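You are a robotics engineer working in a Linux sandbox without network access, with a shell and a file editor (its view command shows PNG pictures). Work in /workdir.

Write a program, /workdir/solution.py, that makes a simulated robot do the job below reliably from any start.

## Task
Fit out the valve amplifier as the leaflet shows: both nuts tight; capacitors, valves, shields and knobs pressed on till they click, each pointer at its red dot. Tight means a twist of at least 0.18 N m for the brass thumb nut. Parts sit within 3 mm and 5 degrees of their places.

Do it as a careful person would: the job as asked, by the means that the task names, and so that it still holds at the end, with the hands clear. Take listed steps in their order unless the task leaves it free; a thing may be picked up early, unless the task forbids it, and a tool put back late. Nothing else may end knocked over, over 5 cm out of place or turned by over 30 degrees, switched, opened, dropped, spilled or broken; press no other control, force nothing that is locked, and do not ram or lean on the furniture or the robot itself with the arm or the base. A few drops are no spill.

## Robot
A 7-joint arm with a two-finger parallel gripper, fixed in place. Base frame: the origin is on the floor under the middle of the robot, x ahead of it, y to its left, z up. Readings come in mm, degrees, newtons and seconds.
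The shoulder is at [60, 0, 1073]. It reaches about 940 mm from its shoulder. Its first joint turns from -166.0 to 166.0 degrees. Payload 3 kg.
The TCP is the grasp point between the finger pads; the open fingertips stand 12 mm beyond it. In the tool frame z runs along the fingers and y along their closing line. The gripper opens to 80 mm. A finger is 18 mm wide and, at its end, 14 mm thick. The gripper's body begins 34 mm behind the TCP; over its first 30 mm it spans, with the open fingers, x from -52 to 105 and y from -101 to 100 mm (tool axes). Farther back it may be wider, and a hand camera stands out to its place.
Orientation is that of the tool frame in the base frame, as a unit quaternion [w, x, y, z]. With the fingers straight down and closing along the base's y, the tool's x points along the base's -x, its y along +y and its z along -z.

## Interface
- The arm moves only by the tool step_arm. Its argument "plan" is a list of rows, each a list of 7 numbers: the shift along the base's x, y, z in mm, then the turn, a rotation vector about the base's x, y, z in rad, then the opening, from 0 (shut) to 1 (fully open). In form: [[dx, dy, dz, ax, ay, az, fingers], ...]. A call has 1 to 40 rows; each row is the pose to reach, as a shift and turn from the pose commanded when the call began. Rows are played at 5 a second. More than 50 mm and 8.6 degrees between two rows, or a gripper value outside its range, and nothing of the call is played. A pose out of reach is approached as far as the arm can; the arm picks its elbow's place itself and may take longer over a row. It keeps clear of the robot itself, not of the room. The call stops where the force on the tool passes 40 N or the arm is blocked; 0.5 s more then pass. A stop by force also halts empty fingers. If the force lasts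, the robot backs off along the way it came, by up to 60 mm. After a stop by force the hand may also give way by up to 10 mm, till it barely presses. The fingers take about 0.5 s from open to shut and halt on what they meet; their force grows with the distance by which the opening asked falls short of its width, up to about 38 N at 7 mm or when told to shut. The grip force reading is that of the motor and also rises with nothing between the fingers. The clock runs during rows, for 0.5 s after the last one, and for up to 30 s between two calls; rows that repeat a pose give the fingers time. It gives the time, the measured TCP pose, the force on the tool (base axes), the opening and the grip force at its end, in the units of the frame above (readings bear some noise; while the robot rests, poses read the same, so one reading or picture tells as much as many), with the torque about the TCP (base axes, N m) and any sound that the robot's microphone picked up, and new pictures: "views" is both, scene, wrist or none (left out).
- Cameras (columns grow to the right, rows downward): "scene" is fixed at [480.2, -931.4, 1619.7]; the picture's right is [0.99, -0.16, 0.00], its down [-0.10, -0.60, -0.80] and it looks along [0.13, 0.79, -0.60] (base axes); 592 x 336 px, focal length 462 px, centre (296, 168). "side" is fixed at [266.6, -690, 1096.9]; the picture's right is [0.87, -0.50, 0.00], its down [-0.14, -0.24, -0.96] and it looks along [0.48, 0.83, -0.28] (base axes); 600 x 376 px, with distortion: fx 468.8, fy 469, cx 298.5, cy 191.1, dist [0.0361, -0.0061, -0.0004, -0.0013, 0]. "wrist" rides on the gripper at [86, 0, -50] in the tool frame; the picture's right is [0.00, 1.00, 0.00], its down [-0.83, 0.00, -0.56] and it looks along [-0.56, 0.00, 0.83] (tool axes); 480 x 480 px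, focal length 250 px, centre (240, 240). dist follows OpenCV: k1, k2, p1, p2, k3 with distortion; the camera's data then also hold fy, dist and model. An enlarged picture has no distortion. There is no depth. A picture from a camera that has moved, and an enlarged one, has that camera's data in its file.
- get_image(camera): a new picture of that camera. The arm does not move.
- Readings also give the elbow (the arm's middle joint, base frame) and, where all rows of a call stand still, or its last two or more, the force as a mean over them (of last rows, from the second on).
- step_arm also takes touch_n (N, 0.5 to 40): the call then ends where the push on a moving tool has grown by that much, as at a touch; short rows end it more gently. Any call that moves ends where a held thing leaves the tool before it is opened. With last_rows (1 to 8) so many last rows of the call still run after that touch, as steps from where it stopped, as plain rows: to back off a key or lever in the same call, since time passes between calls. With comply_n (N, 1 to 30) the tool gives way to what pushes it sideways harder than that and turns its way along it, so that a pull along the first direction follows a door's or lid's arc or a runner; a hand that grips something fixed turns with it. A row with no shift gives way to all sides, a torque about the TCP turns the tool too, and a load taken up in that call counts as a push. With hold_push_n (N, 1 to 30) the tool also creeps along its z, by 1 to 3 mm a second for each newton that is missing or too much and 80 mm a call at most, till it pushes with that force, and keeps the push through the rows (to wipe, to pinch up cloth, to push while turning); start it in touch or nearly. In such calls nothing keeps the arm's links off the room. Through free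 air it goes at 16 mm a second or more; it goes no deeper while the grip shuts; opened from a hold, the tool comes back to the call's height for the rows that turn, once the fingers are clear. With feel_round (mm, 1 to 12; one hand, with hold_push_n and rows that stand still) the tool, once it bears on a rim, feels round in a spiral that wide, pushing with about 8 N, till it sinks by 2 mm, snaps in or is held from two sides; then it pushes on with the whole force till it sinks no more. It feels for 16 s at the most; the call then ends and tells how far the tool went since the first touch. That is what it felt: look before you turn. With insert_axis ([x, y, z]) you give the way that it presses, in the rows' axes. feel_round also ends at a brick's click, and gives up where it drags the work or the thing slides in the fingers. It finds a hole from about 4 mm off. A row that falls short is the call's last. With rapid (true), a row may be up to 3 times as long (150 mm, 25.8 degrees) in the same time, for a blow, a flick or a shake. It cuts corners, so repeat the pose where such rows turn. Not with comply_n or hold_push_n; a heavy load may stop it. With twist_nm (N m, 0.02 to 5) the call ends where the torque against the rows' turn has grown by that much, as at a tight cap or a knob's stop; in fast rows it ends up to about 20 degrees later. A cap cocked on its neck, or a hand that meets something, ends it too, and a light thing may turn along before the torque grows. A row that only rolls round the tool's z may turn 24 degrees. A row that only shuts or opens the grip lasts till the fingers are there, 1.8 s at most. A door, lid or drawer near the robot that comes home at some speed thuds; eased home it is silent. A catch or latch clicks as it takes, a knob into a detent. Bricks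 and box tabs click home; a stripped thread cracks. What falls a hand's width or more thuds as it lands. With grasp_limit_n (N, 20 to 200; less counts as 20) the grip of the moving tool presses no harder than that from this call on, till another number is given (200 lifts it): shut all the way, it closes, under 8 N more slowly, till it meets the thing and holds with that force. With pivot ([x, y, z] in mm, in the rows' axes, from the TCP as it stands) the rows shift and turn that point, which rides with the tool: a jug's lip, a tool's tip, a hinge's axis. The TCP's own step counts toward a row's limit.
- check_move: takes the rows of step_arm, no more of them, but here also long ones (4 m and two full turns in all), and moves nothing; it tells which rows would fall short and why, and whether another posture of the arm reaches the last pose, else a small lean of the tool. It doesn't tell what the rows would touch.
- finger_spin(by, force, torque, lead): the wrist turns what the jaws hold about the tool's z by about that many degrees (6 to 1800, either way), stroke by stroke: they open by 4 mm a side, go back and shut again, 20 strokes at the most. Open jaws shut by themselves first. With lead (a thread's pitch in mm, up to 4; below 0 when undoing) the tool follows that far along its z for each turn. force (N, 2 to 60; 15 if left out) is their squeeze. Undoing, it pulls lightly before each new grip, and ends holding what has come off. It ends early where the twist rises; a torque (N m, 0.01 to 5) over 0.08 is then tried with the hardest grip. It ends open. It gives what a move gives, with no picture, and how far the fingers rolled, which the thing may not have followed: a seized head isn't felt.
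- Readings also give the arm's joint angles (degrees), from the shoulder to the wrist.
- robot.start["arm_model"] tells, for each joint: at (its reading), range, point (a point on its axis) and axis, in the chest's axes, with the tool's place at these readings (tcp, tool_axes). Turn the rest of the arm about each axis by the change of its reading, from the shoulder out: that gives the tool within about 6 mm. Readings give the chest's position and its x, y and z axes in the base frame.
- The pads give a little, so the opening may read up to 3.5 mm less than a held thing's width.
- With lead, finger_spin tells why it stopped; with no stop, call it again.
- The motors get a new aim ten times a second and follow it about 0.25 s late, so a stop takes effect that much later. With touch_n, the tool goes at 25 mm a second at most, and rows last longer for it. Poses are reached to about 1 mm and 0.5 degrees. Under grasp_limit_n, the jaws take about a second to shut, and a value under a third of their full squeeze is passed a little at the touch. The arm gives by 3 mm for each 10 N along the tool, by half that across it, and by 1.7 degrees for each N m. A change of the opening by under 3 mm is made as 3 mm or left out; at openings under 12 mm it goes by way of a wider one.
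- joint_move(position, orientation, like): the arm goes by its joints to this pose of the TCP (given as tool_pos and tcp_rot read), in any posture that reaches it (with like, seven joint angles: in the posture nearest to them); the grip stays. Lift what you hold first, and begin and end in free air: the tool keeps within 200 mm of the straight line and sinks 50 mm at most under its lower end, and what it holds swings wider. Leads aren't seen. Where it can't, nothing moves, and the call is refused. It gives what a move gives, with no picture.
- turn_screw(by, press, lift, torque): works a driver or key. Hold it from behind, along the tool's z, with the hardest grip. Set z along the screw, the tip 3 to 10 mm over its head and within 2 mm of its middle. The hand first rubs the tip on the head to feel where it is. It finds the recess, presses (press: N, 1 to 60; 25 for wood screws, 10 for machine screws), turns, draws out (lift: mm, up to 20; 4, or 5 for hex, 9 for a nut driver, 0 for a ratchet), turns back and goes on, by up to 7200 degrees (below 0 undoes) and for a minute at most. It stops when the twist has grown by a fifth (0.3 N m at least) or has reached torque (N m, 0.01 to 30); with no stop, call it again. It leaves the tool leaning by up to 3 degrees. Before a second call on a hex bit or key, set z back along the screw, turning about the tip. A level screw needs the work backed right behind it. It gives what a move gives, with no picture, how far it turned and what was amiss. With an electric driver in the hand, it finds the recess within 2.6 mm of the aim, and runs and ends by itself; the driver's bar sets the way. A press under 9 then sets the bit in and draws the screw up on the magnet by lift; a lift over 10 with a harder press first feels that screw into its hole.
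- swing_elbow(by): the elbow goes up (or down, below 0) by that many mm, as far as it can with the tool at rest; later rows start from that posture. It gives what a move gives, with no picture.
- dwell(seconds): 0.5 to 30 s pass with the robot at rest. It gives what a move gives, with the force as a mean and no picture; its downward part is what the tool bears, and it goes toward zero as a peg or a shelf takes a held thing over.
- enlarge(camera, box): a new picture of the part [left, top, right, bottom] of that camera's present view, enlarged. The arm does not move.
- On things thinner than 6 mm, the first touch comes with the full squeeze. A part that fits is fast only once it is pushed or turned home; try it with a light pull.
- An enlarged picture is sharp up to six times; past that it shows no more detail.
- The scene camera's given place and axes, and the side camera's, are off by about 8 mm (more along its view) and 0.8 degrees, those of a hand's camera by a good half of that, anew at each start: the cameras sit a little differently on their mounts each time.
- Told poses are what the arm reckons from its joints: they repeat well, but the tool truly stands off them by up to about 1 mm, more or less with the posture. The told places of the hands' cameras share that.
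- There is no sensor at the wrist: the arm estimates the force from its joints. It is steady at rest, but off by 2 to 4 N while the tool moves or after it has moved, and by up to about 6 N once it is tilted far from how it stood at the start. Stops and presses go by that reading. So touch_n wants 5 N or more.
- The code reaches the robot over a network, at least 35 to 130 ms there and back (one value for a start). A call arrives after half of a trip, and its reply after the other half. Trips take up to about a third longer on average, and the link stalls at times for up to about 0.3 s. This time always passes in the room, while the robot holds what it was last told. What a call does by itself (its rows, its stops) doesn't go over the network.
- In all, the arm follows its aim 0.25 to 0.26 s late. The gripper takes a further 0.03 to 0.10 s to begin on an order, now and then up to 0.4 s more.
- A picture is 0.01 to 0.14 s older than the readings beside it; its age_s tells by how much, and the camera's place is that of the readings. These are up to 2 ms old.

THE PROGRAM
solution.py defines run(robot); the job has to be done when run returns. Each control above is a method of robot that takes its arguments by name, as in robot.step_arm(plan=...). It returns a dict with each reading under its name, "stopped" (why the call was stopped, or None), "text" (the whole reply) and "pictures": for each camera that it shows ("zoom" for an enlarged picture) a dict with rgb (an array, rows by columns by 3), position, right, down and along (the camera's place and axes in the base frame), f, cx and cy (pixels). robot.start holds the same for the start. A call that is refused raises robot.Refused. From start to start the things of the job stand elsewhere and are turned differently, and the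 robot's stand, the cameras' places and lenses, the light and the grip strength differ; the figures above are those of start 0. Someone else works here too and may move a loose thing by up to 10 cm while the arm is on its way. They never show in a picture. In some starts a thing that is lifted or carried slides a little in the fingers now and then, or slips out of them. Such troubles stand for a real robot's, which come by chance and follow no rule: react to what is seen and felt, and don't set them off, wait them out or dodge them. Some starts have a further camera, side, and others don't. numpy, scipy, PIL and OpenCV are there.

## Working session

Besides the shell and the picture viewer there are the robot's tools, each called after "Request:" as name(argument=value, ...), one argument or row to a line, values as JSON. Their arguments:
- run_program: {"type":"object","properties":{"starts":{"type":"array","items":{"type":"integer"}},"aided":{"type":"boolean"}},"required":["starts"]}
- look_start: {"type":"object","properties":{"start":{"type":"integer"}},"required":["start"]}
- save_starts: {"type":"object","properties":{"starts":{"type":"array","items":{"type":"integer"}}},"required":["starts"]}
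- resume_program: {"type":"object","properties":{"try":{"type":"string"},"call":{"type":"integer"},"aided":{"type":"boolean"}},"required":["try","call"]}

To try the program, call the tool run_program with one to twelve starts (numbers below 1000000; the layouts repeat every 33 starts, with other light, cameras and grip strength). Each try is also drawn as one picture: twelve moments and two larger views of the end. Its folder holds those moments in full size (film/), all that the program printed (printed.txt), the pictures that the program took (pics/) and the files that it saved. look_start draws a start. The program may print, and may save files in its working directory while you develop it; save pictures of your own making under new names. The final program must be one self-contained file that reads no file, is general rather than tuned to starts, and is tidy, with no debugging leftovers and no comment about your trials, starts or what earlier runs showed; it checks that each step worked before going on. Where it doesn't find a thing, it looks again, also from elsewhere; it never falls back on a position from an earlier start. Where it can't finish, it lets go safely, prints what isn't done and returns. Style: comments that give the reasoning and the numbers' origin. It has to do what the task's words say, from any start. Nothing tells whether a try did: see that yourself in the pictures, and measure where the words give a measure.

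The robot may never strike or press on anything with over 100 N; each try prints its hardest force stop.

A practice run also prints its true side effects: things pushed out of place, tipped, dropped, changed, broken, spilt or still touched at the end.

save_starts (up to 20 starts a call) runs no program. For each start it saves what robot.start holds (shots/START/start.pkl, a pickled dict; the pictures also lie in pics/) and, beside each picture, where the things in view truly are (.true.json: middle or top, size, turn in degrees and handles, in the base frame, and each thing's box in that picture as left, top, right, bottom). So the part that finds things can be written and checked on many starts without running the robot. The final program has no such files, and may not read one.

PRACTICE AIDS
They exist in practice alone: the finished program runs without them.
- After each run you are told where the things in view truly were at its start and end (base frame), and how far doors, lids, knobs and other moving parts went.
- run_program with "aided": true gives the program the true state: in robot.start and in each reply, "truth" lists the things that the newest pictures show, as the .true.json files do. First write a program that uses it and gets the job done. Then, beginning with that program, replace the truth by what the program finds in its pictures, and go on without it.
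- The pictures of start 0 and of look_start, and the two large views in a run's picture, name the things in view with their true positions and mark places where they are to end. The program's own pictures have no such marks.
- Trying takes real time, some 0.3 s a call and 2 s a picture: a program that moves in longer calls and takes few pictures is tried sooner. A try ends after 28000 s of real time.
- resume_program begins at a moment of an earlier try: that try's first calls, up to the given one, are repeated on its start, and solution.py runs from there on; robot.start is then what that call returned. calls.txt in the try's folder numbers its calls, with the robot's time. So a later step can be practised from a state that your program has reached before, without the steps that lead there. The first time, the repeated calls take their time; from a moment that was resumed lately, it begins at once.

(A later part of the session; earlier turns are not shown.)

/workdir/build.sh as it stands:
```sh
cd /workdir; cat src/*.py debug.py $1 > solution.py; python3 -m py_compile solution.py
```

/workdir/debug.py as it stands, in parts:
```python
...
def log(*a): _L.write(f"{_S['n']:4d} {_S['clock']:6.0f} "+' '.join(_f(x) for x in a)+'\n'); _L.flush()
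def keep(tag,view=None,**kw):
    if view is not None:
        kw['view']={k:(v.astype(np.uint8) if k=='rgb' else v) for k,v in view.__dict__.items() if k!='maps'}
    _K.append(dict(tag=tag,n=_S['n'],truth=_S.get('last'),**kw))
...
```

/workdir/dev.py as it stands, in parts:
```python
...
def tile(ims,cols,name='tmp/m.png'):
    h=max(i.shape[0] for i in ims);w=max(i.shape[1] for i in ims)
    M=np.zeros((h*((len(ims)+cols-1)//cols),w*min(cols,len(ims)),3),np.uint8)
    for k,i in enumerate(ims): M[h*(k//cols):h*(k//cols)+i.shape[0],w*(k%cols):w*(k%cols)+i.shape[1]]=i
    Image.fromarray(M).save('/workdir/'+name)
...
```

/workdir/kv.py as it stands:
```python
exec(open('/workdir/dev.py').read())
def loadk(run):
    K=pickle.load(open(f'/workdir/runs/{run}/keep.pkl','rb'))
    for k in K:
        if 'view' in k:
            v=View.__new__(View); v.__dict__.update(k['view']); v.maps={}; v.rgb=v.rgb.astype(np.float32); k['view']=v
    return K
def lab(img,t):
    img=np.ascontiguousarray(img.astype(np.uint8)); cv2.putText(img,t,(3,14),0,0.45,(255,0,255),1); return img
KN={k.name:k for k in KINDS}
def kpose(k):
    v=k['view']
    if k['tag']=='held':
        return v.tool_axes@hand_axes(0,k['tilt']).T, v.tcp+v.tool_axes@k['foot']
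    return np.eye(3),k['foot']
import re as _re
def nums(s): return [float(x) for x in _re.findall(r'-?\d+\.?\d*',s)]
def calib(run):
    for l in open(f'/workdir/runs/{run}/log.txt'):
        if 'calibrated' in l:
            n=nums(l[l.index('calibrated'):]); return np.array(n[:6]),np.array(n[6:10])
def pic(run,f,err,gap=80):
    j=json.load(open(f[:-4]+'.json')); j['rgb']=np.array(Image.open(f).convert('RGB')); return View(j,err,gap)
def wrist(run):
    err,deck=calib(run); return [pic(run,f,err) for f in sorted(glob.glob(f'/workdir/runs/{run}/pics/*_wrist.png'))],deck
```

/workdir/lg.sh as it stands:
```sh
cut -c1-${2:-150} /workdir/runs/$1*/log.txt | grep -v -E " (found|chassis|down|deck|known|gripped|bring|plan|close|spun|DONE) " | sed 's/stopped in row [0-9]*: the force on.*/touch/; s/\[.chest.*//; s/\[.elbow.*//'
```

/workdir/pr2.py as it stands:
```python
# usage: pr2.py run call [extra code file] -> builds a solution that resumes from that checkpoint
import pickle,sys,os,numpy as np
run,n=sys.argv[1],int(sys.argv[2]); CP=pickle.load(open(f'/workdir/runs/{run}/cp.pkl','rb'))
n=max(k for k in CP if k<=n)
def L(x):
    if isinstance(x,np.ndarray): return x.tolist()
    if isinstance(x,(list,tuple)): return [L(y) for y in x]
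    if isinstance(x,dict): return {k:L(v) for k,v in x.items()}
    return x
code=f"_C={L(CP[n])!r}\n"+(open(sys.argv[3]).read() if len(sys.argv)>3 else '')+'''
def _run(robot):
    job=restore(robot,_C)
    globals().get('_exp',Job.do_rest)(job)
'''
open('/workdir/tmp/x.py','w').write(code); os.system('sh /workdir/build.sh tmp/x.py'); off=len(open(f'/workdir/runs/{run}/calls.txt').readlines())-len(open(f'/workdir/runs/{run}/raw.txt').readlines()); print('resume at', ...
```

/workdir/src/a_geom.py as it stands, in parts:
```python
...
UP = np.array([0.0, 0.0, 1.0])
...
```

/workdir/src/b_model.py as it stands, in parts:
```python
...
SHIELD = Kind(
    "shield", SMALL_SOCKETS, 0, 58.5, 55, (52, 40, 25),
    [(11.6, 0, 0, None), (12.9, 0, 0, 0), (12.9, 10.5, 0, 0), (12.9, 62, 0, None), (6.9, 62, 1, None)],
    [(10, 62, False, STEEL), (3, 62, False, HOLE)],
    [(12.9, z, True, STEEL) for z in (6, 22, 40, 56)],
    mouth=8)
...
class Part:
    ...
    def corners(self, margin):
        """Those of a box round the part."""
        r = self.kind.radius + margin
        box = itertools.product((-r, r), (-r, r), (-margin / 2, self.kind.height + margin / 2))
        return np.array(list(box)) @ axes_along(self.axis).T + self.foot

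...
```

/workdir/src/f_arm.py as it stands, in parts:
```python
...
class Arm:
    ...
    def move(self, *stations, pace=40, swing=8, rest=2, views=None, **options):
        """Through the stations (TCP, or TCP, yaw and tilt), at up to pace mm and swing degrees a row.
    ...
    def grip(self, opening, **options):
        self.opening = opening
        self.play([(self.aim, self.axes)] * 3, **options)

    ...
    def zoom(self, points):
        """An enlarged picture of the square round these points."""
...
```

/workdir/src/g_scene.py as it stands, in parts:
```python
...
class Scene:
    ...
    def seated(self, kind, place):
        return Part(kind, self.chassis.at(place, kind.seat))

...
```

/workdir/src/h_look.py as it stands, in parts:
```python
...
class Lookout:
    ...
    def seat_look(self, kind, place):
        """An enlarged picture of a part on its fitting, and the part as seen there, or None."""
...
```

```bash
cd /workdir; sed -n 241,262p runs/027_start0/raw.txt | cut -c1-420; echo; sed -n 268,290p runs/027_start2/raw.txt | cut -c1-420
```

```text
241 912.9 enlarge {'camera': 'wrist', 'box': [176, 198, 306, 328]} None FNone TNone gNone jNone ['3.69 times; it has an f, cx and cy of its own']
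242 917.4 step_arm {} [536.5, 359.6, 837.0] F[0.1, 0.1, 0.2] T[0.09, 0.09, 0.21] g37.7 j[24.1, 29.0, 13.0, 116.7, -11.0, 35.5, 2.7] ['stops so far: 1, the hardest at 40 N']
243 917.4 get_image {'camera': 'scene'} None FNone TNone gNone jNone ['taken']
244 917.4 enlarge {'camera': 'wrist', 'box': [157, 173, 327, 343]} None FNone TNone gNone jNone ['2.82 times; it has an f, cx and cy of its own']
245 919.1 step_arm {} [537.9, 359.6, 826.8] F[0.0, 0.6, 0.1] T[0.06, 0.09, 0.13] g37.7 j[24.2, 30.4, 12.7, 116.3, -11.5, 34.5, 2.4] ['stops so far: 1, the hardest at 40 N']
246 921.9 step_arm {'touch_n': 7} [538.2, 359.6, 799.9] F[-1.1, 0.3, 0.3] T[0.1, 0.02, 0.28] g37.7 j[24.9, 33.8, 11.8, 115.6, -12.6, 31.9, 3.1] ['stops so far: 1, the hardest at 40 N']
247 923.7 step_arm {'grasp_limit_n': 20} [538.2, 359.5, 800.0] F[-0.3, 0.8, 2.2] T[0.19, 0.14, 0.09] g24.9 j[24.7, 33.7, 11.8, 115.7, -12.5, 31.6, 3.0] ['stops so far: 1, the hardest at 40 N']
248 931.4 step_arm {'views': 'wrist'} [630.1, 145.0, 956.4] F[-0.6, 0.8, 0.8] T[-0.1, -0.02, 0.07] g24.9 j[10.8, 14.6, 3.6, 117.2, -1.2, 48.4, 15.7] ['stops so far: 1, the hardest at 40 N']
249 931.4 get_image {'camera': 'scene'} None FNone TNone gNone jNone ['taken']
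250 933.9 step_arm {} [630.7, 144.8, 912.2] F[-0.5, -0.7, 1.1] T[0.27, -0.1, 0.13] g24.9 j[10.9, 18.7, 3.4, 118.7, -1.9, 42.4, 16.1] ['stops so far: 1, the hardest at 40 N']
251 938.2 step_arm {'touch_n': 6} [631.4, 144.2, 855.0] F[0.0, -0.7, 0.8] T[0.17, -0.06, 0.23] g24.9 j[11.1, 25.1, 3.1, 119.1, -2.5, 35.7, 16.5] ['stops so far: 1, the hardest at 40 N', "stopped in row 18: the force on the tool changed by as much as was asked; the commanded pose now lies on the row's line, as far along as the tool got"]
252 941.7 step_arm {'hold_push_n': 12, 'insert_axis': [0, 0, -1], 'feel_round': 2} [631.9, 145.7, 848.4] F[0.0, -0.3, 2.3] T[0.16, -0.01, 0.22] g24.9 j[11.3, 26.2, 3.0, 118.4, -2.6, 35.8, 16.6] ['the tool went since the first touch: [0.7, 1.5, -6.8]', 'stops so far: 1, the hardest at 40 N', 'stopped in row 8: it sank and bears again, or is held from two sides; the commanded pose is now the measured one']
253 943.0 step_arm {} [632.1, 144.8, 847.9] F[0.5, -3.1, 1.4] T[0.15, 0.06, 0.24] g35.7 j[11.4, 26.2, 2.9, 118.4, -2.8, 35.8, 16.8] ['stops so far: 1, the hardest at 40 N']
254 945.9 step_arm {'touch_n': 8} [632.1, 145.9, 872.6] F[-0.9, -1.7, -0.8] T[0.09, 0.09, -0.08] g36.0 j[11.3, 23.4, 3.1, 118.4, -2.5, 38.6, 16.6] ['stops so far: 1, the hardest at 40 N']
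255 947.3 step_arm {} [632.0, 145.7, 882.8] F[1.1, 0.2, -2.0] T[0.16, 0.17, -0.08] g36.0 j[11.2, 22.2, 3.2, 118.4, -2.3, 39.7, 16.5] ['stops so far: 1, the hardest at 40 N']
256 947.3 enlarge {'camera': 'wrist', 'box': [169, 190, 307, 328]} None FNone TNone gNone jNone ['3.48 times; it has an f, cx and cy of its own']
257 950.5 step_arm {} [631.4, 144.0, 877.9] F[-0.4, -0.6, -0.3] T[0.18, -0.06, 0.14] g25.2 j[8.2, 22.6, 6.0, 118.9, -3.5, 38.6, -2.6] ['stops so far: 1, the hardest at 40 N']
258 953.3 step_arm {'touch_n': 6} [631.0, 144.1, 862.0] F[0.3, -0.4, 0.9] T[0.15, 0.02, 0.2] g25.2 j[8.4, 24.4, 5.8, 119.1, -3.8, 36.7, -2.4] ['stops so far: 1, the hardest at 40 N']
259 955.3 step_arm {} [631.0, 144.0, 883.9] F[-0.7, -0.2, -1.0] T[0.03, -0.04, -0.03] g25.2 j[8.2, 21.9, 6.0, 119.0, -3.3, 39.3, -2.7] ['stops so far: 1, the hardest at 40 N']
260 959.4 step_arm {'views': 'wrist'} [621.2, 161.5, 1054.5] F[-1.3, -0.4, -1.0] T[0.06, -0.1, -0.07] g25.2 j[15.6, 7.0, 0.4, 112.3, 0.1, 60.7, 71.6] ['stops so far: 1, the hardest at 40 N']
261 963.6 step_arm {'views': 'wrist'} [617.4, 132.1, 1054.8] F[0.4, 1.2, 0.7] T[0.05, 0.03, -0.03] g25.2 j[9.6, 5.2, 3.9, 114.5, -0.5, 60.5, -30.2] ['stops so far: 1, the hardest at 40 N']
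262 967.8 step_arm {'views': 'wrist'} [647.8, 134.4, 1054.3] F[-0.9, 0.1, 0.1] T[0.07, -0.11, 0.21] g25.2 j[3.9, 10.4, 9.5, 107.8, -1.7, 62.0, -130.5] ['stops so far: 1, the hardest at 40 N']

268 990.2 enlarge {'camera': 'wrist', 'box': [161, 82, 313, 234]} None FNone TNone gNone jNone ['3.16 times; it has an f, cx and cy of its own']
269 1008.1 step_arm {} [546.9, 329.4, 837.7] F[0.5, -0.4, 0.1] T[0.2, 0.13, 0.07] g38.0 j[30.1, 26.0, 3.7, 122.7, -2.1, 26.5, -3.8] ['stops so far: 2, the hardest at 40 N']
270 1008.1 get_image {'camera': 'scene'} None FNone TNone gNone jNone ['taken']
271 1008.1 enlarge {'camera': 'wrist', 'box': [149, 152, 321, 324]} None FNone TNone gNone jNone ['2.79 times; it has an f, cx and cy of its own']
272 1009.7 step_arm {} [547.3, 330.3, 827.4] F[-0.2, 0.2, -1.0] T[0.02, 0.07, 0.09] g38.0 j[30.2, 27.4, 3.6, 122.3, -2.3, 25.5, -3.6] ['stops so far: 2, the hardest at 40 N']
273 1012.5 step_arm {'touch_n': 7} [547.4, 330.8, 800.4] F[0.0, 0.3, 0.0] T[0.03, 0.12, 0.13] g38.0 j[30.5, 31.0, 3.4, 121.6, -2.7, 22.7, -3.3] ['stops so far: 2, the hardest at 40 N']
274 1014.5 step_arm {'grasp_limit_n': 20} [547.5, 330.7, 800.9] F[1.0, 0.0, -0.2] T[-0.02, 0.26, 0.13] g25.1 j[30.5, 30.9, 3.3, 121.6, -2.8, 22.7, -3.3] ['stops so far: 2, the hardest at 40 N']
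275 1022.6 step_arm {'views': 'wrist'} [601.0, 84.4, 956.6] F[-0.5, 0.2, -0.3] T[0.05, 0.17, 0.11] g25.1 j[21.3, 7.4, -11.6, 128.5, -4.6, 41.3, 59.0] ['stops so far: 2, the hardest at 40 N']
276 1022.6 get_image {'camera': 'scene'} None FNone TNone gNone jNone ['taken']
277 1024.9 step_arm {} [601.4, 84.0, 913.4] F[0.1, -0.5, 1.7] T[0.09, 0.12, 0.11] g25.1 j[20.7, 12.2, -11.2, 129.5, -2.9, 35.7, 58.4] ['stops so far: 2, the hardest at 40 N']
278 1028.1 step_arm {'touch_n': 6} [601.0, 84.3, 876.3] F[-1.7, 1.8, -0.6] T[0.09, 0.11, 0.22] g25.1 j[19.8, 16.8, -10.2, 129.7, -0.9, 31.5, 57.0] ['stops so far: 2, the hardest at 40 N', "stopped in row 13: the force on the tool changed by as much as was asked; the commanded pose now lies on the row's line, as far along as the tool got"]
279 1031.8 step_arm {'hold_push_n': 12, 'insert_axis': [0, 0, -1], 'feel_round': 2} [599.3, 86.8, 855.6] F[0.0, 0.4, -0.1] T[-0.06, 0.16, 0.16] g25.3 j[20.0, 19.2, -10.1, 130.2, -1.0, 28.3, 57.8] ['the tool went since the first touch: [-1.5, 1.9, -18.5]', 'stops so far: 2, the hardest at 40 N', 'stopped in row 8: it sank and bears again, or is held from two sides; the commanded pose is now the measured one']
280 1046.5 step_arm {'hold_push_n': 12, 'insert_axis': [0, 0, -1], 'feel_round': 3} [599.1, 87.8, 849.0] F[0.3, -1.5, 2.0] T[0.21, 0.13, 0.15] g25.1 j[20.1, 20.4, -10.0, 129.3, -0.9, 29.1, 58.5] ['the tool went since the first touch: [-0.2, 0.9, -6.8]', 'stops so far: 2, the hardest at 40 N', 'stopped in row 8: it sank and bears again, or is held from two sides; the commanded pose is now the measured one']
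281 1048.3 step_arm {} [598.9, 87.6, 848.5] F[-1.3, -1.6, -0.7] T[-0.11, 0.26, 0.11] g35.7 j[20.1, 20.4, -10.1, 129.2, -0.9, 29.2, 58.6] ['stops so far: 2, the hardest at 40 N']
282 1051.1 step_arm {'touch_n': 8} [599.0, 87.7, 872.8] F[-0.2, -1.0, -2.5] T[0.03, 0.17, 0.08] g36.1 j[20.4, 17.2, -10.4, 129.4, -1.5, 32.1, 58.8] ['stops so far: 2, the hardest at 40 N']
283 1052.5 step_arm {} [599.4, 87.8, 882.5] F[-1.1, -0.7, -1.1] T[0.15, 0.07, 0.13] g36.1 j[20.5, 16.1, -10.5, 129.3, -1.8, 33.4, 58.9] ['stops so far: 2, the hardest at 40 N']
284 1052.5 enlarge {'camera': 'wrist', 'box': [154, 166, 314, 326]} None FNone TNone gNone jNone ['3.00 times; it has an f, cx and cy of its own']
285 1056.8 step_arm {} [601.9, 83.9, 878.7] F[-0.9, -0.7, 0.1] T[0.19, -0.03, 0.03] g25.3 j[11.1, 16.9, -2.3, 127.7, 1.4, 35.4, -6.3] ['stops so far: 2, the hardest at 40 N']
286 1059.7 step_arm {'touch_n': 6} [601.9, 84.2, 862.9] F[-1.1, -1.1, -0.7] T[0.11, -0.02, 0.01] g25.3 j[11.0, 18.9, -2.2, 127.7, 1.5, 33.4, -6.4] ['stops so far: 2, the hardest at 40 N']
287 1061.6 step_arm {} [601.6, 84.1, 884.6] F[-0.3, -1.7, -2.3] T[0.18, 0.03, 0.09] g25.3 j[11.0, 16.2, -2.2, 127.7, 1.3, 36.2, -6.2] ['stops so far: 2, the hardest at 40 N']
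288 1065.8 step_arm {'views': 'wrist'} [589.2, 104.8, 1055.6] F[0.2, -0.8, -1.7] T[0.16, 0.03, 0.08] g25.3 j[15.7, -0.6, -4.5, 121.8, 0.0, 58.6, 71.9] ['stops so far: 2, the hardest at 40 N']
289 1070.0 step_arm {'views': 'wrist'} [584.1, 74.8, 1055.2] F[0.2, -0.7, -1.7] T[0.17, 0.1, 0.13] g25.3 j[14.6, -2.3, -6.3, 123.8, -0.5, 58.2, -30.8] ['stops so far: 2, the hardest at 40 N']
290 1074.2 step_arm {'views': 'wrist'} [613.0, 75.5, 1055.2] F[0.9, 0.3, -1.8] T[-0.02, 0.22, 0.12] g25.3 j[13.5, 2.6, -5.7, 117.8, 0.2, 59.5, -131.8] ['stops so far: 2, the hardest at 40 N']
```

```bash
cd /workdir; grep -n -E "shield|felt|lowered" runs/027_start{0,2,5,10}/log.txt | grep -v -E "candid|known|inspect|found" | cut -c1-220 | head -90
```

```text
runs/027_start0/log.txt:31:  21     73 lowered -0.19 [0.4, 0.0, -1.6] stopped in row 21: the force on the tool changed by as much as was asked; the commanded pose now lies on the row's line, as far along as the tool got 
runs/027_start0/log.txt:40:  36    106 lowered 0.72 [-0.7, -0.8, -1.4] stopped in row 19: the force on the tool changed by as much as was asked; the commanded pose now lies on the row's line, as far along as the tool got
runs/027_start0/log.txt:49:  50    133 lowered 36.45 [0.2, -0.2, 1.6] stopped in row 11: the force on the tool changed by as much as was asked; the commanded pose now lies on the row's line, as far along as the tool got 
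runs/027_start0/log.txt:58:  65    163 lowered 36.33 [-0.6, 0.7, 0.6] stopped in row 11: the force on the tool changed by as much as was asked; the commanded pose now lies on the row's line, as far along as the tool got 
runs/027_start0/log.txt:67:  79    189 lowered 49.57 [0.1, 0.6, 0.8] stopped in row 6: the force on the tool changed by as much as was asked; the commanded pose now lies on the row's line, as far along as the tool got Fa
runs/027_start0/log.txt:80:  98    386 lowered 49.83 [0.4, -0.6, 2.2] stopped in row 6: the force on the tool changed by as much as was asked; the commanded pose now lies on the row's line, as far along as the tool got F
runs/027_start0/log.txt:93: 116    581 lowered 12.22 [0.5, -0.2, 1.9] stopped in row 5: the force on the tool changed by as much as was asked; the commanded pose now lies on the row's line, as far along as the tool got F
runs/027_start0/log.txt:94: 117    588 felt 2 -0.17 True [-3.6, 0.5, 2.9] ['chest axes: [[1.0, 0.0, 0.0001], [0.0, 1.0, 0.0], [-0.0001, 0.0, 1.0]]', 'heard: snap', 'stopped in row 8: it sank and bears again, or is held f
runs/027_start0/log.txt:107: 140    648 lowered 11.81 [0.7, -1.0, 1.6] stopped in row 6: the force on the tool changed by as much as was asked; the commanded pose now lies on the row's line, as far along as the tool got 
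runs/027_start0/log.txt:108: 141    655 felt 2 -0.69 True [-5.4, 0.8, 3.1] ['chest axes: [[1.0, 0.0, 0.0001], [0.0, 1.0, 0.0], [-0.0001, 0.0, 1.0]]', 'heard: snap', 'stopped in row 8: it sank and bears again, or is held 
runs/027_start0/log.txt:117: 155    684 lowered 8.29 [-0.7, -0.2, 3.8] stopped in row 6: the force on the tool changed by as much as was asked; the commanded pose now lies on the row's line, as far along as the tool got 
runs/027_start0/log.txt:118: 156    690 felt 2 0.89 True [-1.7, -0.1, 1.7] ['chest axes: [[1.0, 0.0, 0.0001], [0.0, 1.0, 0.0], [-0.0001, 0.0, 1.0]]', 'heard: snap', 'stopped in row 8: it sank and bears again, or is held 
runs/027_start0/log.txt:127: 170    721 lowered 9.19 [-0.2, -0.2, 1.7] stopped in row 6: the force on the tool changed by as much as was asked; the commanded pose now lies on the row's line, as far along as the tool got 
runs/027_start0/log.txt:128: 172    739 felt 2 5.79 False [3.3, -2.0, 4.8] ["joints allow a turn about the tool's z of: [150.0, -230.0]", 'chest position: [0.0, -0.1, 1073.0]', 'chest axes: [[1.0, 0.0, 0.0001], [0.0, 1.0
runs/027_start0/log.txt:139: 188    774 lowered 8.21 [-1.1, 0.8, 3.5] stopped in row 6: the force on the tool changed by as much as was asked; the commanded pose now lies on the row's line, as far along as the tool got F
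runs/027_start0/log.txt:140: 189    780 felt 2 0.11 True [-4.1, 1.6, 4.0] ['chest axes: [[1.0, 0.0, 0.0002], [0.0, 1.0, 0.0], [-0.0002, 0.0, 1.0]]', 'heard: snap', 'stopped in row 8: it sank and bears again, or is held f
runs/027_start0/log.txt:149: 203    810 lowered 7.38 [-0.5, -1.1, 2.5] stopped in row 6: the force on the tool changed by as much as was asked; the commanded pose now lies on the row's line, as far along as the tool got 
runs/027_start0/log.txt:150: 204    817 felt 2 0.58 True [-0.4, 0.4, 0.1] ['chest axes: [[1.0, 0.0, 0.0001], [0.0, 1.0, 0.0], [-0.0001, 0.0, 1.0]]', 'heard: snap', 'stopped in row 8: it sank and bears again, or is held f
runs/027_start0/log.txt:159: 218    847 lowered 9.05 [0.1, -0.6, 0.7] stopped in row 5: the force on the tool changed by as much as was asked; the commanded pose now lies on the row's line, as far along as the tool got F
runs/027_start0/log.txt:160: 220    866 felt 2 3.75 False [3.9, -1.9, 5.1] ["joints allow a turn about the tool's z of: [100.0, -300.0]", 'chest position: [0.1, 0.0, 1073.0]', 'chest axes: [[1.0, 0.0, 0.0], [0.0, 1.0, 0.
runs/027_start0/log.txt:171: 236    901 lowered 8.51 [-0.6, -0.3, 2.2] stopped in row 6: the force on the tool changed by as much as was asked; the commanded pose now lies on the row's line, as far along as the tool got 
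runs/027_start0/log.txt:172: 237    907 felt 2 1.91 True [0.4, -1.4, 0.1] ['heard: snap', 'stops so far: 1, the hardest at 40 N', 'stopped in row 8: the force on the tool passed its limit at 40 N (the readings are from a
runs/027_start0/log.txt:175: 241    913 plan shield 10.80 41.94 0
runs/027_start0/log.txt:176: 244    917 close shield [539.6  359.1  744.58] [ 1.79 -0.12 -0.04] 0.99 0.98
runs/027_start0/log.txt:181: 251    938 lowered 8.37 [0.0, -0.7, 0.8] stopped in row 18: the force on the tool changed by as much as was asked; the commanded pose now lies on the row's line, as far along as the tool got 
runs/027_start0/log.txt:182: 252    942 felt 2 1.77 False [0.0, -0.3, 2.3] ['chest axes: [[1.0, 0.0, 0.0001], [0.0, 1.0, 0.0], [-0.0001, 0.0, 1.0]]', 'stops so far: 1, the hardest at 40 N', 'stopped in row 8: it sank and
runs/027_start0/log.txt:183: 256    947 seat shield [ 1.07 -0.78  1.3 ] 0.26 0.05
runs/027_start0/log.txt:184: 259    955 TROUBLE the shield is not home
runs/027_start0/log.txt:525:1064   4813 shift shield [677.47 135.89 812.07] 96.39 -31.25 None
runs/027_start0/log.txt:526:1064   4813 TROUBLE there is no way to take the shield
runs/027_start0/log.txt:527:1064   4813 shift shield [677.47 135.89 812.07] 96.39 -31.25 None
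runs/027_start0/log.txt:528:1064   4813 TROUBLE there is no way to take the shield
runs/027_start0/log.txt:529:1064   4813 shift shield [677.47 135.89 812.07] 96.39 -31.25 None
runs/027_start0/log.txt:530:1064   4813 TROUBLE there is no way to take the shield
runs/027_start0/log.txt:531:1064   4813 shift shield [677.47 135.89 812.07] 96.39 -31.25 None
runs/027_start0/log.txt:532:1064   4813 TROUBLE there is no way to take the shield
runs/027_start0/log.txt:533:1064   4813 shift shield [677.47 135.89 812.07] 96.39 -31.25 None
runs/027_start0/log.txt:534:1064   4813 TROUBLE there is no way to take the shield
runs/027_start0/log.txt:535:1064   4813 shift shield [677.47 135.89 812.07] 96.39 -31.25 None
runs/027_start0/log.txt:536:1064   4813 TROUBLE there is no way to take the shield
runs/027_start0/log.txt:537:1064   4813 shift shield [677.47 135.89 812.07] 96.39 -31.25 None
runs/027_start0/log.txt:538:1064   4813 TROUBLE there is no way to take the shield
runs/027_start2/log.txt:31:  21     72 lowered 0.30 [-0.6, -1.2, -3.4] stopped in row 21: the force on the tool changed by as much as was asked; the commanded pose now lies on the row's line, as far along as the tool got
runs/027_start2/log.txt:40:  36    106 lowered -0.31 [0.0, -0.3, -2.1] stopped in row 22: the force on the tool changed by as much as was asked; the commanded pose now lies on the row's line, as far along as the tool got
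runs/027_start2/log.txt:49:  50    133 lowered 35.90 [0.8, 0.6, 0.4] stopped in row 11: the force on the tool changed by as much as was asked; the commanded pose now lies on the row's line, as far along as the tool got F
runs/027_start2/log.txt:58:  65    163 lowered 36.23 [-0.3, 1.2, -0.9] stopped in row 11: the force on the tool changed by as much as was asked; the commanded pose now lies on the row's line, as far along as the tool got
runs/027_start2/log.txt:67:  79    189 lowered 50.64 [0.9, -0.3, 0.7] stopped in row 6: the force on the tool changed by as much as was asked; the commanded pose now lies on the row's line, as far along as the tool got F
runs/027_start2/log.txt:80:  98    385 lowered 49.83 [0.6, -0.1, -0.2] stopped in row 7: the force on the tool changed by as much as was asked; the commanded pose now lies on the row's line, as far along as the tool got 
runs/027_start2/log.txt:93: 116    578 lowered 11.81 [0.4, -0.5, -0.8] stopped in row 6: the force on the tool changed by as much as was asked; the commanded pose now lies on the row's line, as far along as the tool got 
runs/027_start2/log.txt:94: 118    596 felt 2 10.31 False [0.3, -0.6, 4.8] ["joints allow a turn about the tool's z of: [150.0, -230.0]", 'chest position: [-0.2, 0.1, 1073.2]', 'chest axes: [[1.0, 0.0, 0.0001], [0.0, 1.0
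runs/027_start2/log.txt:95: 119    603 felt 3 -1.27 True [-2.8, 0.2, 2.6] ['chest axes: [[1.0, 0.0, 0.0001], [0.0, 1.0, 0.0], [-0.0001, 0.0, 1.0]]', 'heard: snap', 'stopped in row 8: it sank and bears again, or is held f
runs/027_start2/log.txt:104: 134    634 lowered 12.17 [0.5, -0.4, 0.7] stopped in row 5: the force on the tool changed by as much as was asked; the commanded pose now lies on the row's line, as far along as the tool got 
runs/027_start2/log.txt:105: 136    653 felt 2 10.58 False [1.7, -3.2, 5.5] ["joints allow a turn about the tool's z of: [180.0, -200.0]", 'chest position: [-0.2, 0.0, 1073.2]', 'chest axes: [[1.0, 0.0, 0.0001], [0.0, 1.
runs/027_start2/log.txt:106: 137    660 felt 3 -1.32 True [-1.6, -2.5, 3.2] ['chest axes: [[1.0, 0.0, 0.0001], [0.0, 1.0, 0.0], [-0.0001, 0.0, 1.0]]', 'heard: snap', 'stopped in row 8: it sank and bears again, or is held
runs/027_start2/log.txt:115: 151    689 lowered 8.85 [-0.5, -0.8, 2.5] stopped in row 6: the force on the tool changed by as much as was asked; the commanded pose now lies on the row's line, as far along as the tool got 
runs/027_start2/log.txt:116: 152    695 felt 2 1.05 True [-1.7, 0.3, 2.3] ['chest axes: [[1.0, 0.0, 0.0001], [0.0, 1.0, 0.0], [-0.0001, 0.0, 1.0]]', 'heard: snap', 'stopped in row 8: it sank and bears again, or is held f
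runs/027_start2/log.txt:125: 166    725 lowered 9.50 [0.0, -0.4, 1.2] stopped in row 6: the force on the tool changed by as much as was asked; the commanded pose now lies on the row's line, as far along as the tool got F
runs/027_start2/log.txt:126: 167    732 felt 2 1.10 True [2.0, -0.2, -0.3] ['chest axes: [[1.0, 0.0, -0.0001], [0.0, 1.0, 0.0], [0.0001, 0.0, 1.0]]', 'heard: snap', 'stopped in row 8: it sank and bears again, or is held 
runs/027_start2/log.txt:135: 181    762 lowered 8.65 [-0.9, -0.8, 1.7] stopped in row 6: the force on the tool changed by as much as was asked; the commanded pose now lies on the row's line, as far along as the tool got 
runs/027_start2/log.txt:136: 182    772 felt 2 -0.04 True [-3.2, -2.9, 3.6] ['chest axes: [[1.0, 0.0, 0.0002], [0.0, 1.0, 0.0], [-0.0002, 0.0, 1.0]]', 'heard: snap', 'stopped in row 8: it sank and bears again, or is held
runs/027_start2/log.txt:145: 196    801 lowered 9.79 [0.0, -1.2, 1.2] stopped in row 5: the force on the tool changed by as much as was asked; the commanded pose now lies on the row's line, as far along as the tool got F
runs/027_start2/log.txt:146: 197    811 felt 2 1.60 True [0.5, 0.1, -1.1] ['chest axes: [[1.0, 0.0, 0.0], [0.0, 1.0, 0.0], [0.0, 0.0, 1.0]]', 'heard: snap', 'stopped in row 8: it sank and bears again, or is held from two
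runs/027_start2/log.txt:155: 211    841 lowered 7.54 [-0.6, 0.1, 1.9] stopped in row 6: the force on the tool changed by as much as was asked; the commanded pose now lies on the row's line, as far along as the tool got F
runs/027_start2/log.txt:156: 212    846 felt 2 1.24 True [0.0, -0.2, 1.4] ['heard: snap', 'stops so far: 1, the hardest at 40 N', 'stopped in row 8: the force on the tool passed its limit at 40 N (the readings are from a
runs/027_start2/log.txt:165: 226    876 lowered 7.61 [0.9, -0.3, 0.7] stopped in row 6: the force on the tool changed by as much as was asked; the commanded pose now lies on the row's line, as far along as the tool got F
runs/027_start2/log.txt:166: 227    881 felt 2 1.11 True [2.0, -0.8, -0.7] ['heard: snap', 'stops so far: 2, the hardest at 40 N', 'stopped in row 8: the force on the tool passed its limit at 40 N (the readings are from 
runs/027_start2/log.txt:169: 231    887 plan shield 10.75 32.96 0
runs/027_start2/log.txt:170: 234    892 close shield [547.49 259.03 744.77] [-0.07  0.17 -0.06] 0.98 0.96
runs/027_start2/log.txt:175: 241    912 lowered 8.21 [-0.6, -0.7, 1.0] stopped in row 18: the force on the tool changed by as much as was asked; the commanded pose now lies on the row's line, as far along as the tool got
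runs/027_start2/log.txt:176: 242    916 felt 2 1.41 False [-1.3, -0.5, 4.6] ['chest axes: [[1.0, 0.0, 0.0002], [0.0, 1.0, 0.0], [-0.0002, 0.0, 1.0]]', 'stops so far: 2, the hardest at 40 N', 'stopped in row 8: it sank an
runs/027_start2/log.txt:177: 246    922 seat shield [-0.38 -0.33  1.33] 0.97 0.77
runs/027_start2/log.txt:180: 251    932 DONE shield (-66, 19)
runs/027_start2/log.txt:181: 251    932 plan shield 13.74 39.18 -5
runs/027_start2/log.txt:182: 254    937 close shield [547.47 331.13 744.79] [ 0.17  0.21 -0.05] 0.96 0.97
runs/027_start2/log.txt:192: 268    990 plan shield 13.74 39.28 -5
runs/027_start2/log.txt:193: 271   1008 close shield [546.44 331.51 745.09] [-0.35 -0.32 -0.03] 0.97 0.98
runs/027_start2/log.txt:198: 278   1028 lowered 29.12 [-1.7, 1.8, -0.6] stopped in row 13: the force on the tool changed by as much as was asked; the commanded pose now lies on the row's line, as far along as the tool go
runs/027_start2/log.txt:199: 279   1032 felt 2 8.42 False [0.0, 0.4, -0.1] ['chest axes: [[1.0, 0.0, 0.0], [0.0, 1.0, 0.0], [0.0, 0.0, 1.0]]', 'stops so far: 2, the hardest at 40 N', 'stopped in row 8: it sank and bears 
runs/027_start2/log.txt:200: 280   1046 felt 3 1.83 False [0.3, -1.5, 2.0] ['chest axes: [[1.0, 0.0, 0.0002], [0.0, 1.0, 0.0001], [-0.0002, -0.0001, 1.0]]', 'stops so far: 2, the hardest at 40 N', 'stopped in row 8: it s
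runs/027_start2/log.txt:201: 284   1052 seat shield [ 0.97 -0.27 -0.55] 0.32 0.10
runs/027_start2/log.txt:202: 287   1062 TROUBLE the shield is not home
runs/027_start2/log.txt:383: 744   3204 shift shield [734.06  77.6  808.69] 102.15 29.94 None
runs/027_start2/log.txt:384: 744   3204 TROUBLE there is no way to take the shield
runs/027_start2/log.txt:385: 744   3204 shift shield [734.06  77.6  808.69] 102.15 29.94 None
runs/027_start2/log.txt:386: 744   3204 TROUBLE there is no way to take the shield
runs/027_start2/log.txt:387: 744   3204 shift shield [734.06  77.6  808.69] 102.15 29.94 None
runs/027_start2/log.txt:388: 744   3204 TROUBLE there is no way to take the shield
runs/027_start2/log.txt:389: 744   3204 shift shield [734.06  77.6  808.69] 102.15 29.94 None
runs/027_start2/log.txt:390: 744   3204 TROUBLE there is no way to take the shield
runs/027_start2/log.txt:391: 744   3204 shift shield [734.06  77.6  808.69] 102.15 29.94 None
```

```bash
cd /workdir; cat > tmp/e5.py <<'E'
def _exp(job):
    arm,scene,lk=job.arm,job.scene,job.lookout
    place=SHIELD.places[0]
    for g in (36,41,46,52,60):
        arm.grip(g); log('open',g,arm.gap,arm.reply['wrist_force'],arm.tcp,arm.reply['gripper_force'])
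        keep('open',view=arm.zoom(scene.seated(SHIELD,place).corners(25)))
    arm.move(arm.aim+35*UP,pace=5,touch_n=8)
    keep('open',view=arm.zoom(scene.seated(SHIELD,place).corners(35)))
    lk.seat_look(SHIELD,place)
E
python3 pr2.py 027_start0 241 tmp/e5.py; sed -n 250,256p runs/027_start0/calls.txt | cut -c1-200
```

```text
resume at 241 fitted 14
250 933.9 s step_arm
251 938.2 s step_arm
252 941.7 s step_arm
253 943.0 s step_arm
254 945.9 s step_arm
255 947.3 s step_arm
256 947.4 s enlarge
```

Request:
resume_program(
  try="027_start0",
  call=253,
  aided=true,
)

```text
start 0: the program ran to its end; ended at 954 s after 14 calls; force stops 0; side effects: va shield2 is still touched; picture: runs/029_start0/film.png
truly, at the start (base frame, mm): amplifier chassis middle [698.0, 122.0, 794.0], turned -92.0 degrees; ring transformer middle [799.0, -148.0, 763.0], turned -91.0 degrees; clamp disc middle [719.0, -147.0, 749.0], turned -91.0 degrees; ring transformer middle [798.0, -252.0, 763.0], turned -91.0 degrees; clamp disc middle [718.0, -251.0, 749.0], turned -91.0 degrees; small valve middle [666.0, 502.0, 773.0], turned -90.0 degrees; valve shield middle [598.0, 502.0, 776.0], turned -90.0 degrees; small valve middle [666.0, 430.0, 773.0], turned -90.0 degrees; valve shield middle [598.0, 430.0, 776.0], turned -90.0 degrees; small valve middle [666.0, 358.0, 773.0], turned -90.0 degrees; valve shield middle [598.0, 358.0, 776.0], turned -90.0 degrees; rectifier valve middle [734.0, 502.0, 791.0], turned -90.0 degrees; power valve middle [734.0, 430.0, 786.0], turned -90.0 degrees; power valve middle [734.0, 358.0, 786.0], turned -90.0 degrees; can capacitor middle [802.0, 502.0, 770.0], turned -90.0 degrees; can capacitor middle [802.0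, 358.0, 770.0], turned -90.0 degrees
truly, at the end (base frame, mm): amplifier chassis middle [697.0, 123.0, 794.0], turned -91.0 degrees; ring transformer middle [754.0, 6.0, 810.0], turned -59.0 degrees; clamp disc middle [754.0, 7.0, 832.0], turned -38.0 degrees; ring transformer middle [761.0, 237.0, 810.0], turned -43.0 degrees; clamp disc middle [761.0, 236.0, 832.0], turned -40.0 degrees; small valve middle [634.0, 249.0, 822.0], turned -40.0 degrees; valve shield middle [539.0, 502.0, 776.0], turned -90.0 degrees; small valve middle [633.0, 197.0, 822.0], turned -141.0 degrees; valve shield middle [539.0, 430.0, 776.0], turned -90.0 degrees; small valve middle [631.0, 150.0, 823.0], turned -97.0 degrees; valve shield middle [631.0, 157.0, 861.0], turned -134.0 degrees; rectifier valve middle [695.0, 198.0, 840.0], turned -112.0 degrees; power valve middle [693.0, 123.0, 835.0], turned -117.0 degrees; power valve middle [691.0, 48.0, 834.0], turned -118.0 degrees; can capacitor middle [762.0, 151.0, 817.0], turned -72.0 degrees; can capacitor middle [760.0, 91.0, 817.0], turned -98.0 degrees
```

```bash
cd /workdir; cat runs/029_start0/log.txt; cat dev.py | head -40; python3 - <<'E'
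exec(open('kv.py').read())
K=loadk('029_start0')
tile([lab(cv2.resize(k['view'].rgb,(400,400)),k['tag']+str(k['n'])) for k in K if 'view' in k and k['tag']=='open'],3)
E
```

```text
   2    945 open 36 35.70 [0.5, -3.1, 1.2] [633.18 144.33 847.83] 0.20
   4    946 open 41 40.30 [0.4, -3.3, 1.1] [633.18 143.93 847.53] 0.00
   6    948 open 46 45.80 [0.0, -4.2, 1.1] [633.28 143.23 847.23] 0.20
   8    949 open 52 51.30 [0.5, -4.0, 0.8] [633.68 143.43 847.73] 0.10
  10    951 open 60 59.70 [-1.2, -5.1, 1.7] [633.48 143.83 848.03] 0.00
  14    954 seat shield [2.12 0.31 0.11] 0.20 0.21
import glob,pickle,json,sys,time
from PIL import Image
for f in sorted(glob.glob('/workdir/src/[a-i]_*.py')): exec(compile(open(f).read(),f,'exec'))
np.set_printoptions(precision=2,suppress=True,linewidth=200)
Z6=np.zeros(6)
def draw(v,drawing,axes,origin,posts=(),S=2,img=None,col=(255,0,255)):
    if img is None: img=cv2.resize(v.rgb.astype(np.uint8),None,fx=S,fy=S,interpolation=cv2.INTER_CUBIC)
    P,T,s=drawing((v.eye-origin)@axes); W=P@axes.T+origin
    for u in v.project(W[v.shows(W,posts)]):
        cv2.circle(img,tuple(np.round((u+.5)*S-.5).astype(int)),0,col,-1)
    return img
def tile(ims,cols,name='tmp/m.png'):
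    h=max(i.shape[0] for i in ims);w=max(i.shape[1] for i in ims)
    M=np.zeros((h*((len(ims)+cols-1)//cols),w*min(cols,len(ims)),3),np.uint8)
    for k,i in enumerate(ims): M[h*(k//cols):h*(k//cols)+i.shape[0],w*(k%cols):w*(k%cols)+i.shape[1]]=i
    Image.fromarray(M).save('/workdir/'+name)
def log(*a): pass
def keep(*a,**k): pass
```

View /workdir/tmp/m.png

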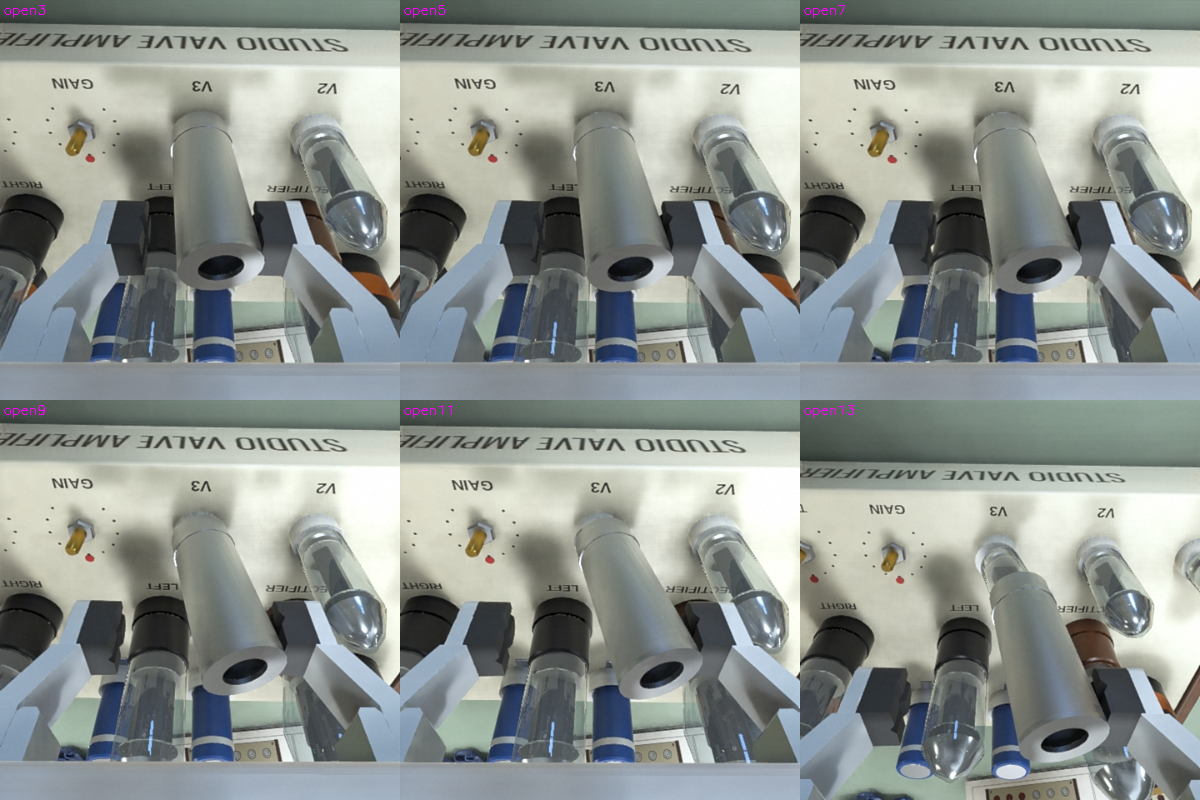

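```bash
cd /workdir; for r in runs/02[3-8]* runs/01[4-9]* runs/02[0-2]*; do [ -f $r/log.txt ] && grep -A9 -E "close shield" $r/log.txt | grep -E "close shield|gripped|lowered|felt|seat|pressed" | cut -c1-95 | sed "s/^/$(basename $r) /; s/stopped in.*//; s/\[.chest.*//"; done | awk '/close shield/{print ""} {print}' | cut -c1-110 | head -150
```

```text
025_start1   34    854 close shield [503.03 404.24 744.54] [-0.39  0.64 -0.03] 1.00 0.89
025_start1   37    860 gripped 25.20 17.70 [0.1, 0.5, 0.9]
025_start1   41    874 lowered 6.85 [-0.5, 1.2, 1.1] 
025_start1   43    892 pressed {'feel_round': 2} -0.45 False [0.8, 2.1, 2.9] ['elbow: [227.9, 50.9, 1349.1
025_start1   45    895 pressed {} -16.85 True [3.0, 2.3, 7.6] ['elbow: [239.0, 54.2, 1340.9]', "joints all

026_start1    4    854 close shield [502.97 403.94 744.54] [-0.45  0.35 -0.02] 1.00 0.88
026_start1    7    861 gripped 25.20 18.50 [-1.4, 1.0, -0.7]
026_start1   11    875 lowered 1.34 [-1.8, 0.1, 4.3] 
026_start1   15    880 seat shield [-0.03  0.02  1.25] 0.98 0.97
026_start1   19    888 pressed top 1.34 True

026_start1   23    895 close shield [501.28 476.08 744.57] [-0.57  0.53  0.01] 0.98 0.76
026_start1   26    901 gripped 25.60 18.10 [-1.0, 0.1, -0.8]
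026_start1   30    916 lowered 0.78 [-0.4, 0.8, 1.9] 
026_start1   34    922 seat shield [-0.35  0.07  1.52] 0.95 0.87
026_start1   38    932 pressed top 1.18 True

026_start1   42    938 close shield [499.68 548.11 744.57] [-0.47  0.32  0.  ] 0.99 0.82
026_start1   45    944 gripped 25.80 18.00 [0.2, -0.2, 2.2]
026_start1   49    959 lowered 0.98 [-1.6, -0.7, 1.6] 
026_start1   53    965 seat shield [ 0.28 -0.02  0.89] 0.99 0.94
026_start1   57    974 pressed top 1.18 True

027_start0  244    917 close shield [539.6  359.1  744.58] [ 1.79 -0.12 -0.04] 0.99 0.98
027_start0  247    924 gripped 24.90 17.90 [-0.3, 0.8, 2.2]
027_start0  251    938 lowered 8.37 [0.0, -0.7, 0.8] 
027_start0  252    942 felt 2 1.77 False [0.0, -0.3, 2.3] 
027_start0  256    947 seat shield [ 1.07 -0.78  1.3 ] 0.26 0.05

027_start10  285   1106 close shield [529.3  357.   744.23] [0.16 1.22 0.01] 0.99 0.99
027_start10  288   1112 gripped 25.40 18.30 [2.0, 0.0, 1.0]
027_start10  292   1127 lowered 7.26 [2.1, -0.1, 0.2] 
027_start10  293   1130 felt 2 0.46 False [2.5, -0.3, -0.6] 
027_start10  297   1136 seat shield [0.42 0.39 1.25] 0.98 0.83
027_start10  301   1144 pressed top 1.06 True

027_start10  305   1151 close shield [529.37 428.66 744.15] [ 0.42  0.8  -0.07] 0.98 0.96
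027_start10  308   1157 gripped 25.40 20.20 [1.0, 0.3, 0.9]
027_start10  312   1172 lowered 1.66 [1.1, -0.9, 2.6] 
027_start10  316   1178 seat shield [-1.11  0.57  1.36] 0.95 0.98
027_start10  320   1188 pressed top 1.16 True

027_start10  324   1195 close shield [529.47 500.97 744.15] [ 0.86  1.16 -0.06] 0.98 0.93
027_start10  327   1201 gripped 25.90 19.10 [1.8, -0.7, 0.2]
027_start10  331   1217 lowered 8.22 [1.5, 0.4, 1.8] 
027_start10  332   1221 felt 2 2.23 False [0.7, -0.8, 3.5] 
027_start10  336   1227 seat shield [ 0.54 -1.    1.53] 0.99 0.98
027_start10  340   1236 pressed top 1.32 True

027_start2  234    892 close shield [547.49 259.03 744.77] [-0.07  0.17 -0.06] 0.98 0.96
027_start2  237    898 gripped 25.60 18.40 [-0.2, -0.2, 0.6]
027_start2  241    912 lowered 8.21 [-0.6, -0.7, 1.0] 
027_start2  242    916 felt 2 1.41 False [-1.3, -0.5, 4.6] 
027_start2  246    922 seat shield [-0.38 -0.33  1.33] 0.97 0.77
027_start2  250    930 pressed top 0.21 True

027_start2  254    937 close shield [547.47 331.13 744.79] [ 0.17  0.21 -0.05] 0.96 0.97
027_start2  257    943 gripped 25.60 18.80 [-0.6, -1.4, 2.7]

027_start2  271   1008 close shield [546.44 331.51 745.09] [-0.35 -0.32 -0.03] 0.97 0.98
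027_start2  274   1014 gripped 25.10 17.90 [1.0, 0.0, -0.2]
027_start2  278   1028 lowered 29.12 [-1.7, 1.8, -0.6] 
027_start2  279   1032 felt 2 8.42 False [0.0, 0.4, -0.1] 
027_start2  280   1046 felt 3 1.83 False [0.3, -1.5, 2.0] 
027_start2  284   1052 seat shield [ 0.97 -0.27 -0.55] 0.32 0.10

027_start5  233    876 close shield [498.66 311.3  744.26] [ 0.03 -0.03 -0.02] 0.97 0.97
027_start5  236    882 gripped 25.40 19.40 [1.1, -1.8, 0.6]
027_start5  240    897 lowered 0.47 [-0.1, -1.9, 0.4] 
027_start5  244    902 seat shield [ 0.25 -0.29  1.4 ] 0.97 0.99
027_start5  248    911 pressed top 0.67 True

027_start5  252    918 close shield [501.35 383.26 744.26] [ 0.29 -0.06 -0.02] 0.98 0.94
027_start5  255    925 gripped 25.00 19.40 [-0.8, -2.2, 1.3]
027_start5  259    940 lowered 7.36 [-0.4, -0.2, 1.2] 
027_start5  260    944 felt 2 0.66 False [0.4, 0.1, 1.2] 
027_start5  264    950 seat shield [-1.23  0.16  1.03] 0.94 0.90
027_start5  268    960 pressed top 0.45 True

027_start5  272    966 close shield [504.24 455.49 744.27] [ 0.28  0.16 -0.01] 0.98 0.96
027_start5  275    973 gripped 25.40 19.40 [-2.1, -1.5, 2.9]
027_start5  279    988 lowered 1.37 [0.1, -3.0, 2.8] 
027_start5  283    994 seat shield [0.16 0.38 1.2 ] 0.99 0.97
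027_start5  287   1003 pressed top 0.57 True

028_start0    4    918 close shield [539.29 359.1  744.59] [ 1.49 -0.12 -0.02] 0.97 0.98
028_start0    7    924 gripped 25.20 18.70 [0.2, 1.0, 0.8]
028_start0   11    939 lowered 1.41 [-0.1, 0.8, 0.6] 

028_start0   31    964 close shield [539.24 430.94 744.57] [ 1.1  -0.07 -0.04] 0.93 0.92
028_start0   34    970 gripped 25.20 18.80 [-0.5, 0.3, 0.8]
028_start0   38    985 lowered 7.67 [0.0, 0.2, 1.0] 
028_start0   39    991 felt 2 0.97 False [0.1, -0.7, 2.9] 

028_start0   59   1018 close shield [538.63 502.88 744.58] [ 0.16 -0.06 -0.03] 0.98 0.94
028_start0   62   1024 gripped 25.80 19.00 [0.1, -0.5, 1.1]
028_start0   66   1039 lowered 0.96 [-0.2, -0.1, 2.5] 

017_start1  331    769 close shield [503.17 404.41 744.3 ] [-0.34  0.74 -0.01] 0.98 0.91
017_start1  334    775 gripped 25.20 44.90 [-0.2, 0.0, 0.1]
017_start1  342    789 lowered 0.79 [-0.6, -0.2, 3.8] True False

017_start1  350    802 close shield [501.7  476.51 744.38] [-0.34  0.7   0.06] 0.99 0.83
017_start1  353    807 gripped 25.60 45.10 [-1.2, 0.0, 1.3]
017_start1  361    822 lowered 7.72 [-0.3, -0.1, 2.5] True False

017_start1  370    839 close shield [500.06 548.51 744.24] [-0.3   0.65  0.05] 0.98 0.86
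017_start1  373    845 gripped 25.80 44.80 [-1.1, 0.2, -0.3]
017_start1  381    859 lowered 7.38 [-0.6, 0.5, 0.5] True False

017_start10  304    848 close shield [531.59 356.58 744.48] [ 1.56  0.61 -0.03] 0.99 0.99
017_start10  307    854 gripped 25.40 33.30 [2.6, -0.4, 0.0]
017_start10  315    869 lowered -0.03 [1.2, 0.0, 0.8] True False

017_start10  323    883 close shield [530.81 428.62 744.33] [ 1.03  0.39 -0.07] 0.94 0.96
017_start10  326    889 gripped 25.10 32.70 [3.0, -0.5, 3.7]
017_start10  334    904 lowered 8.75 [0.7, 0.2, 2.4] True False

017_start10  343    925 close shield [525.75 497.59 744.53] [-3.7  -2.36  0.  ] 0.20 0.02

017_start2  312    875 close shield [547.33 259.3  744.72] [-0.67  0.53 -0.03] 0.96 0.96
017_start2  315    880 gripped 25.10 37.30 [1.5, 0.0, -1.1]
017_start2  323    895 lowered 7.53 [-0.1, 0.6, 1.2] True False

017_start2  332    913 close shield [547.25 331.12 744.99] [-0.3   0.3  -0.05] 0.95 0.99
017_start2  335    918 gripped 30.00 3.90 [-0.4, -1.0, -1.2]

017_start2  341    924 close shield [547.12 403.21 744.99] [-0.08  0.45 -0.07] 0.95 0.97
017_start2  344    930 gripped 25.10 37.40 [-1.6, 2.0, 2.5]
017_start2  352    943 lowered 56.84 [1.6, -1.3, -0.7] True False

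017_start2  363    971 close shield [547.67 330.4  744.46] [-0.16  0.29 -0.04] 0.97 0.96
017_start2  366    977 gripped 25.50 37.10 [0.5, 0.6, 0.2]
017_start2  374    992 lowered 7.16 [0.3, -0.6, -0.9] True False

021_start5   95    248 close shield [498.74 311.3  744.16] [-0.   -0.03 -0.02] 0.96 0.98
021_start5   98    254 gripped 25.40 39.40 [-2.3, -2.7, 2.2]

021_start5  149    367 close shield [503.99 454.98 744.21] [-0.05 -0.2  -0.05] 0.95 0.91
021_start5  152    373 gripped 25.70 39.00 [-0.4, -1.5, -1.9]

022_start10   50    154 close shield [544.7  355.42 744.63] [-4.53 -0.48 -0.08] 0.97 0.99
022_start10   53    160 gripped 25.40 32.60 [1.1, -0.7, 2.2]
```

```bash
cd /workdir; cat > tmp/e5.py <<'E'
def _exp(job):
    arm,scene,lk=job.arm,job.scene,job.lookout
    place=SHIELD.places[0]
    p0=arm.aim.copy(); x=arm.axes[:,0]; yaw=arm.yaw
    def shot(t):
        log(t,arm.gap,arm.reply['wrist_force'],arm.tcp-p0,arm.reply['ft_torque'])
        keep('open',t=t,view=arm.zoom(scene.seated(SHIELD,place).corners(25)))
    for d in (4,8,-4,-8,0):
        arm.move(p0+d*x,pace=2); shot(f'x{d}')
    for a in (20,-20,0):
        arm.move((p0,yaw+a,0),swing=4); shot(f'yaw{a}')
    arm.move(arm.aim+10*UP,pace=5,touch_n=8); shot('up')
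E
python3 pr2.py 027_start0 241 tmp/e5.py
cat > tmp/sh.py <<'E'
import sys
exec(open('/workdir/kv.py').read())
K=loadk(sys.argv[1]); S=int(sys.argv[2]) if len(sys.argv)>2 else 300
tile([lab(cv2.resize(k['view'].rgb,(S,S)),k.get('t',k['tag'])+' '+str(k['n'])) for k in K if 'view' in k and k['tag']=='open'],1500//S)
E
```

```text
resume at 241 fitted 14
```

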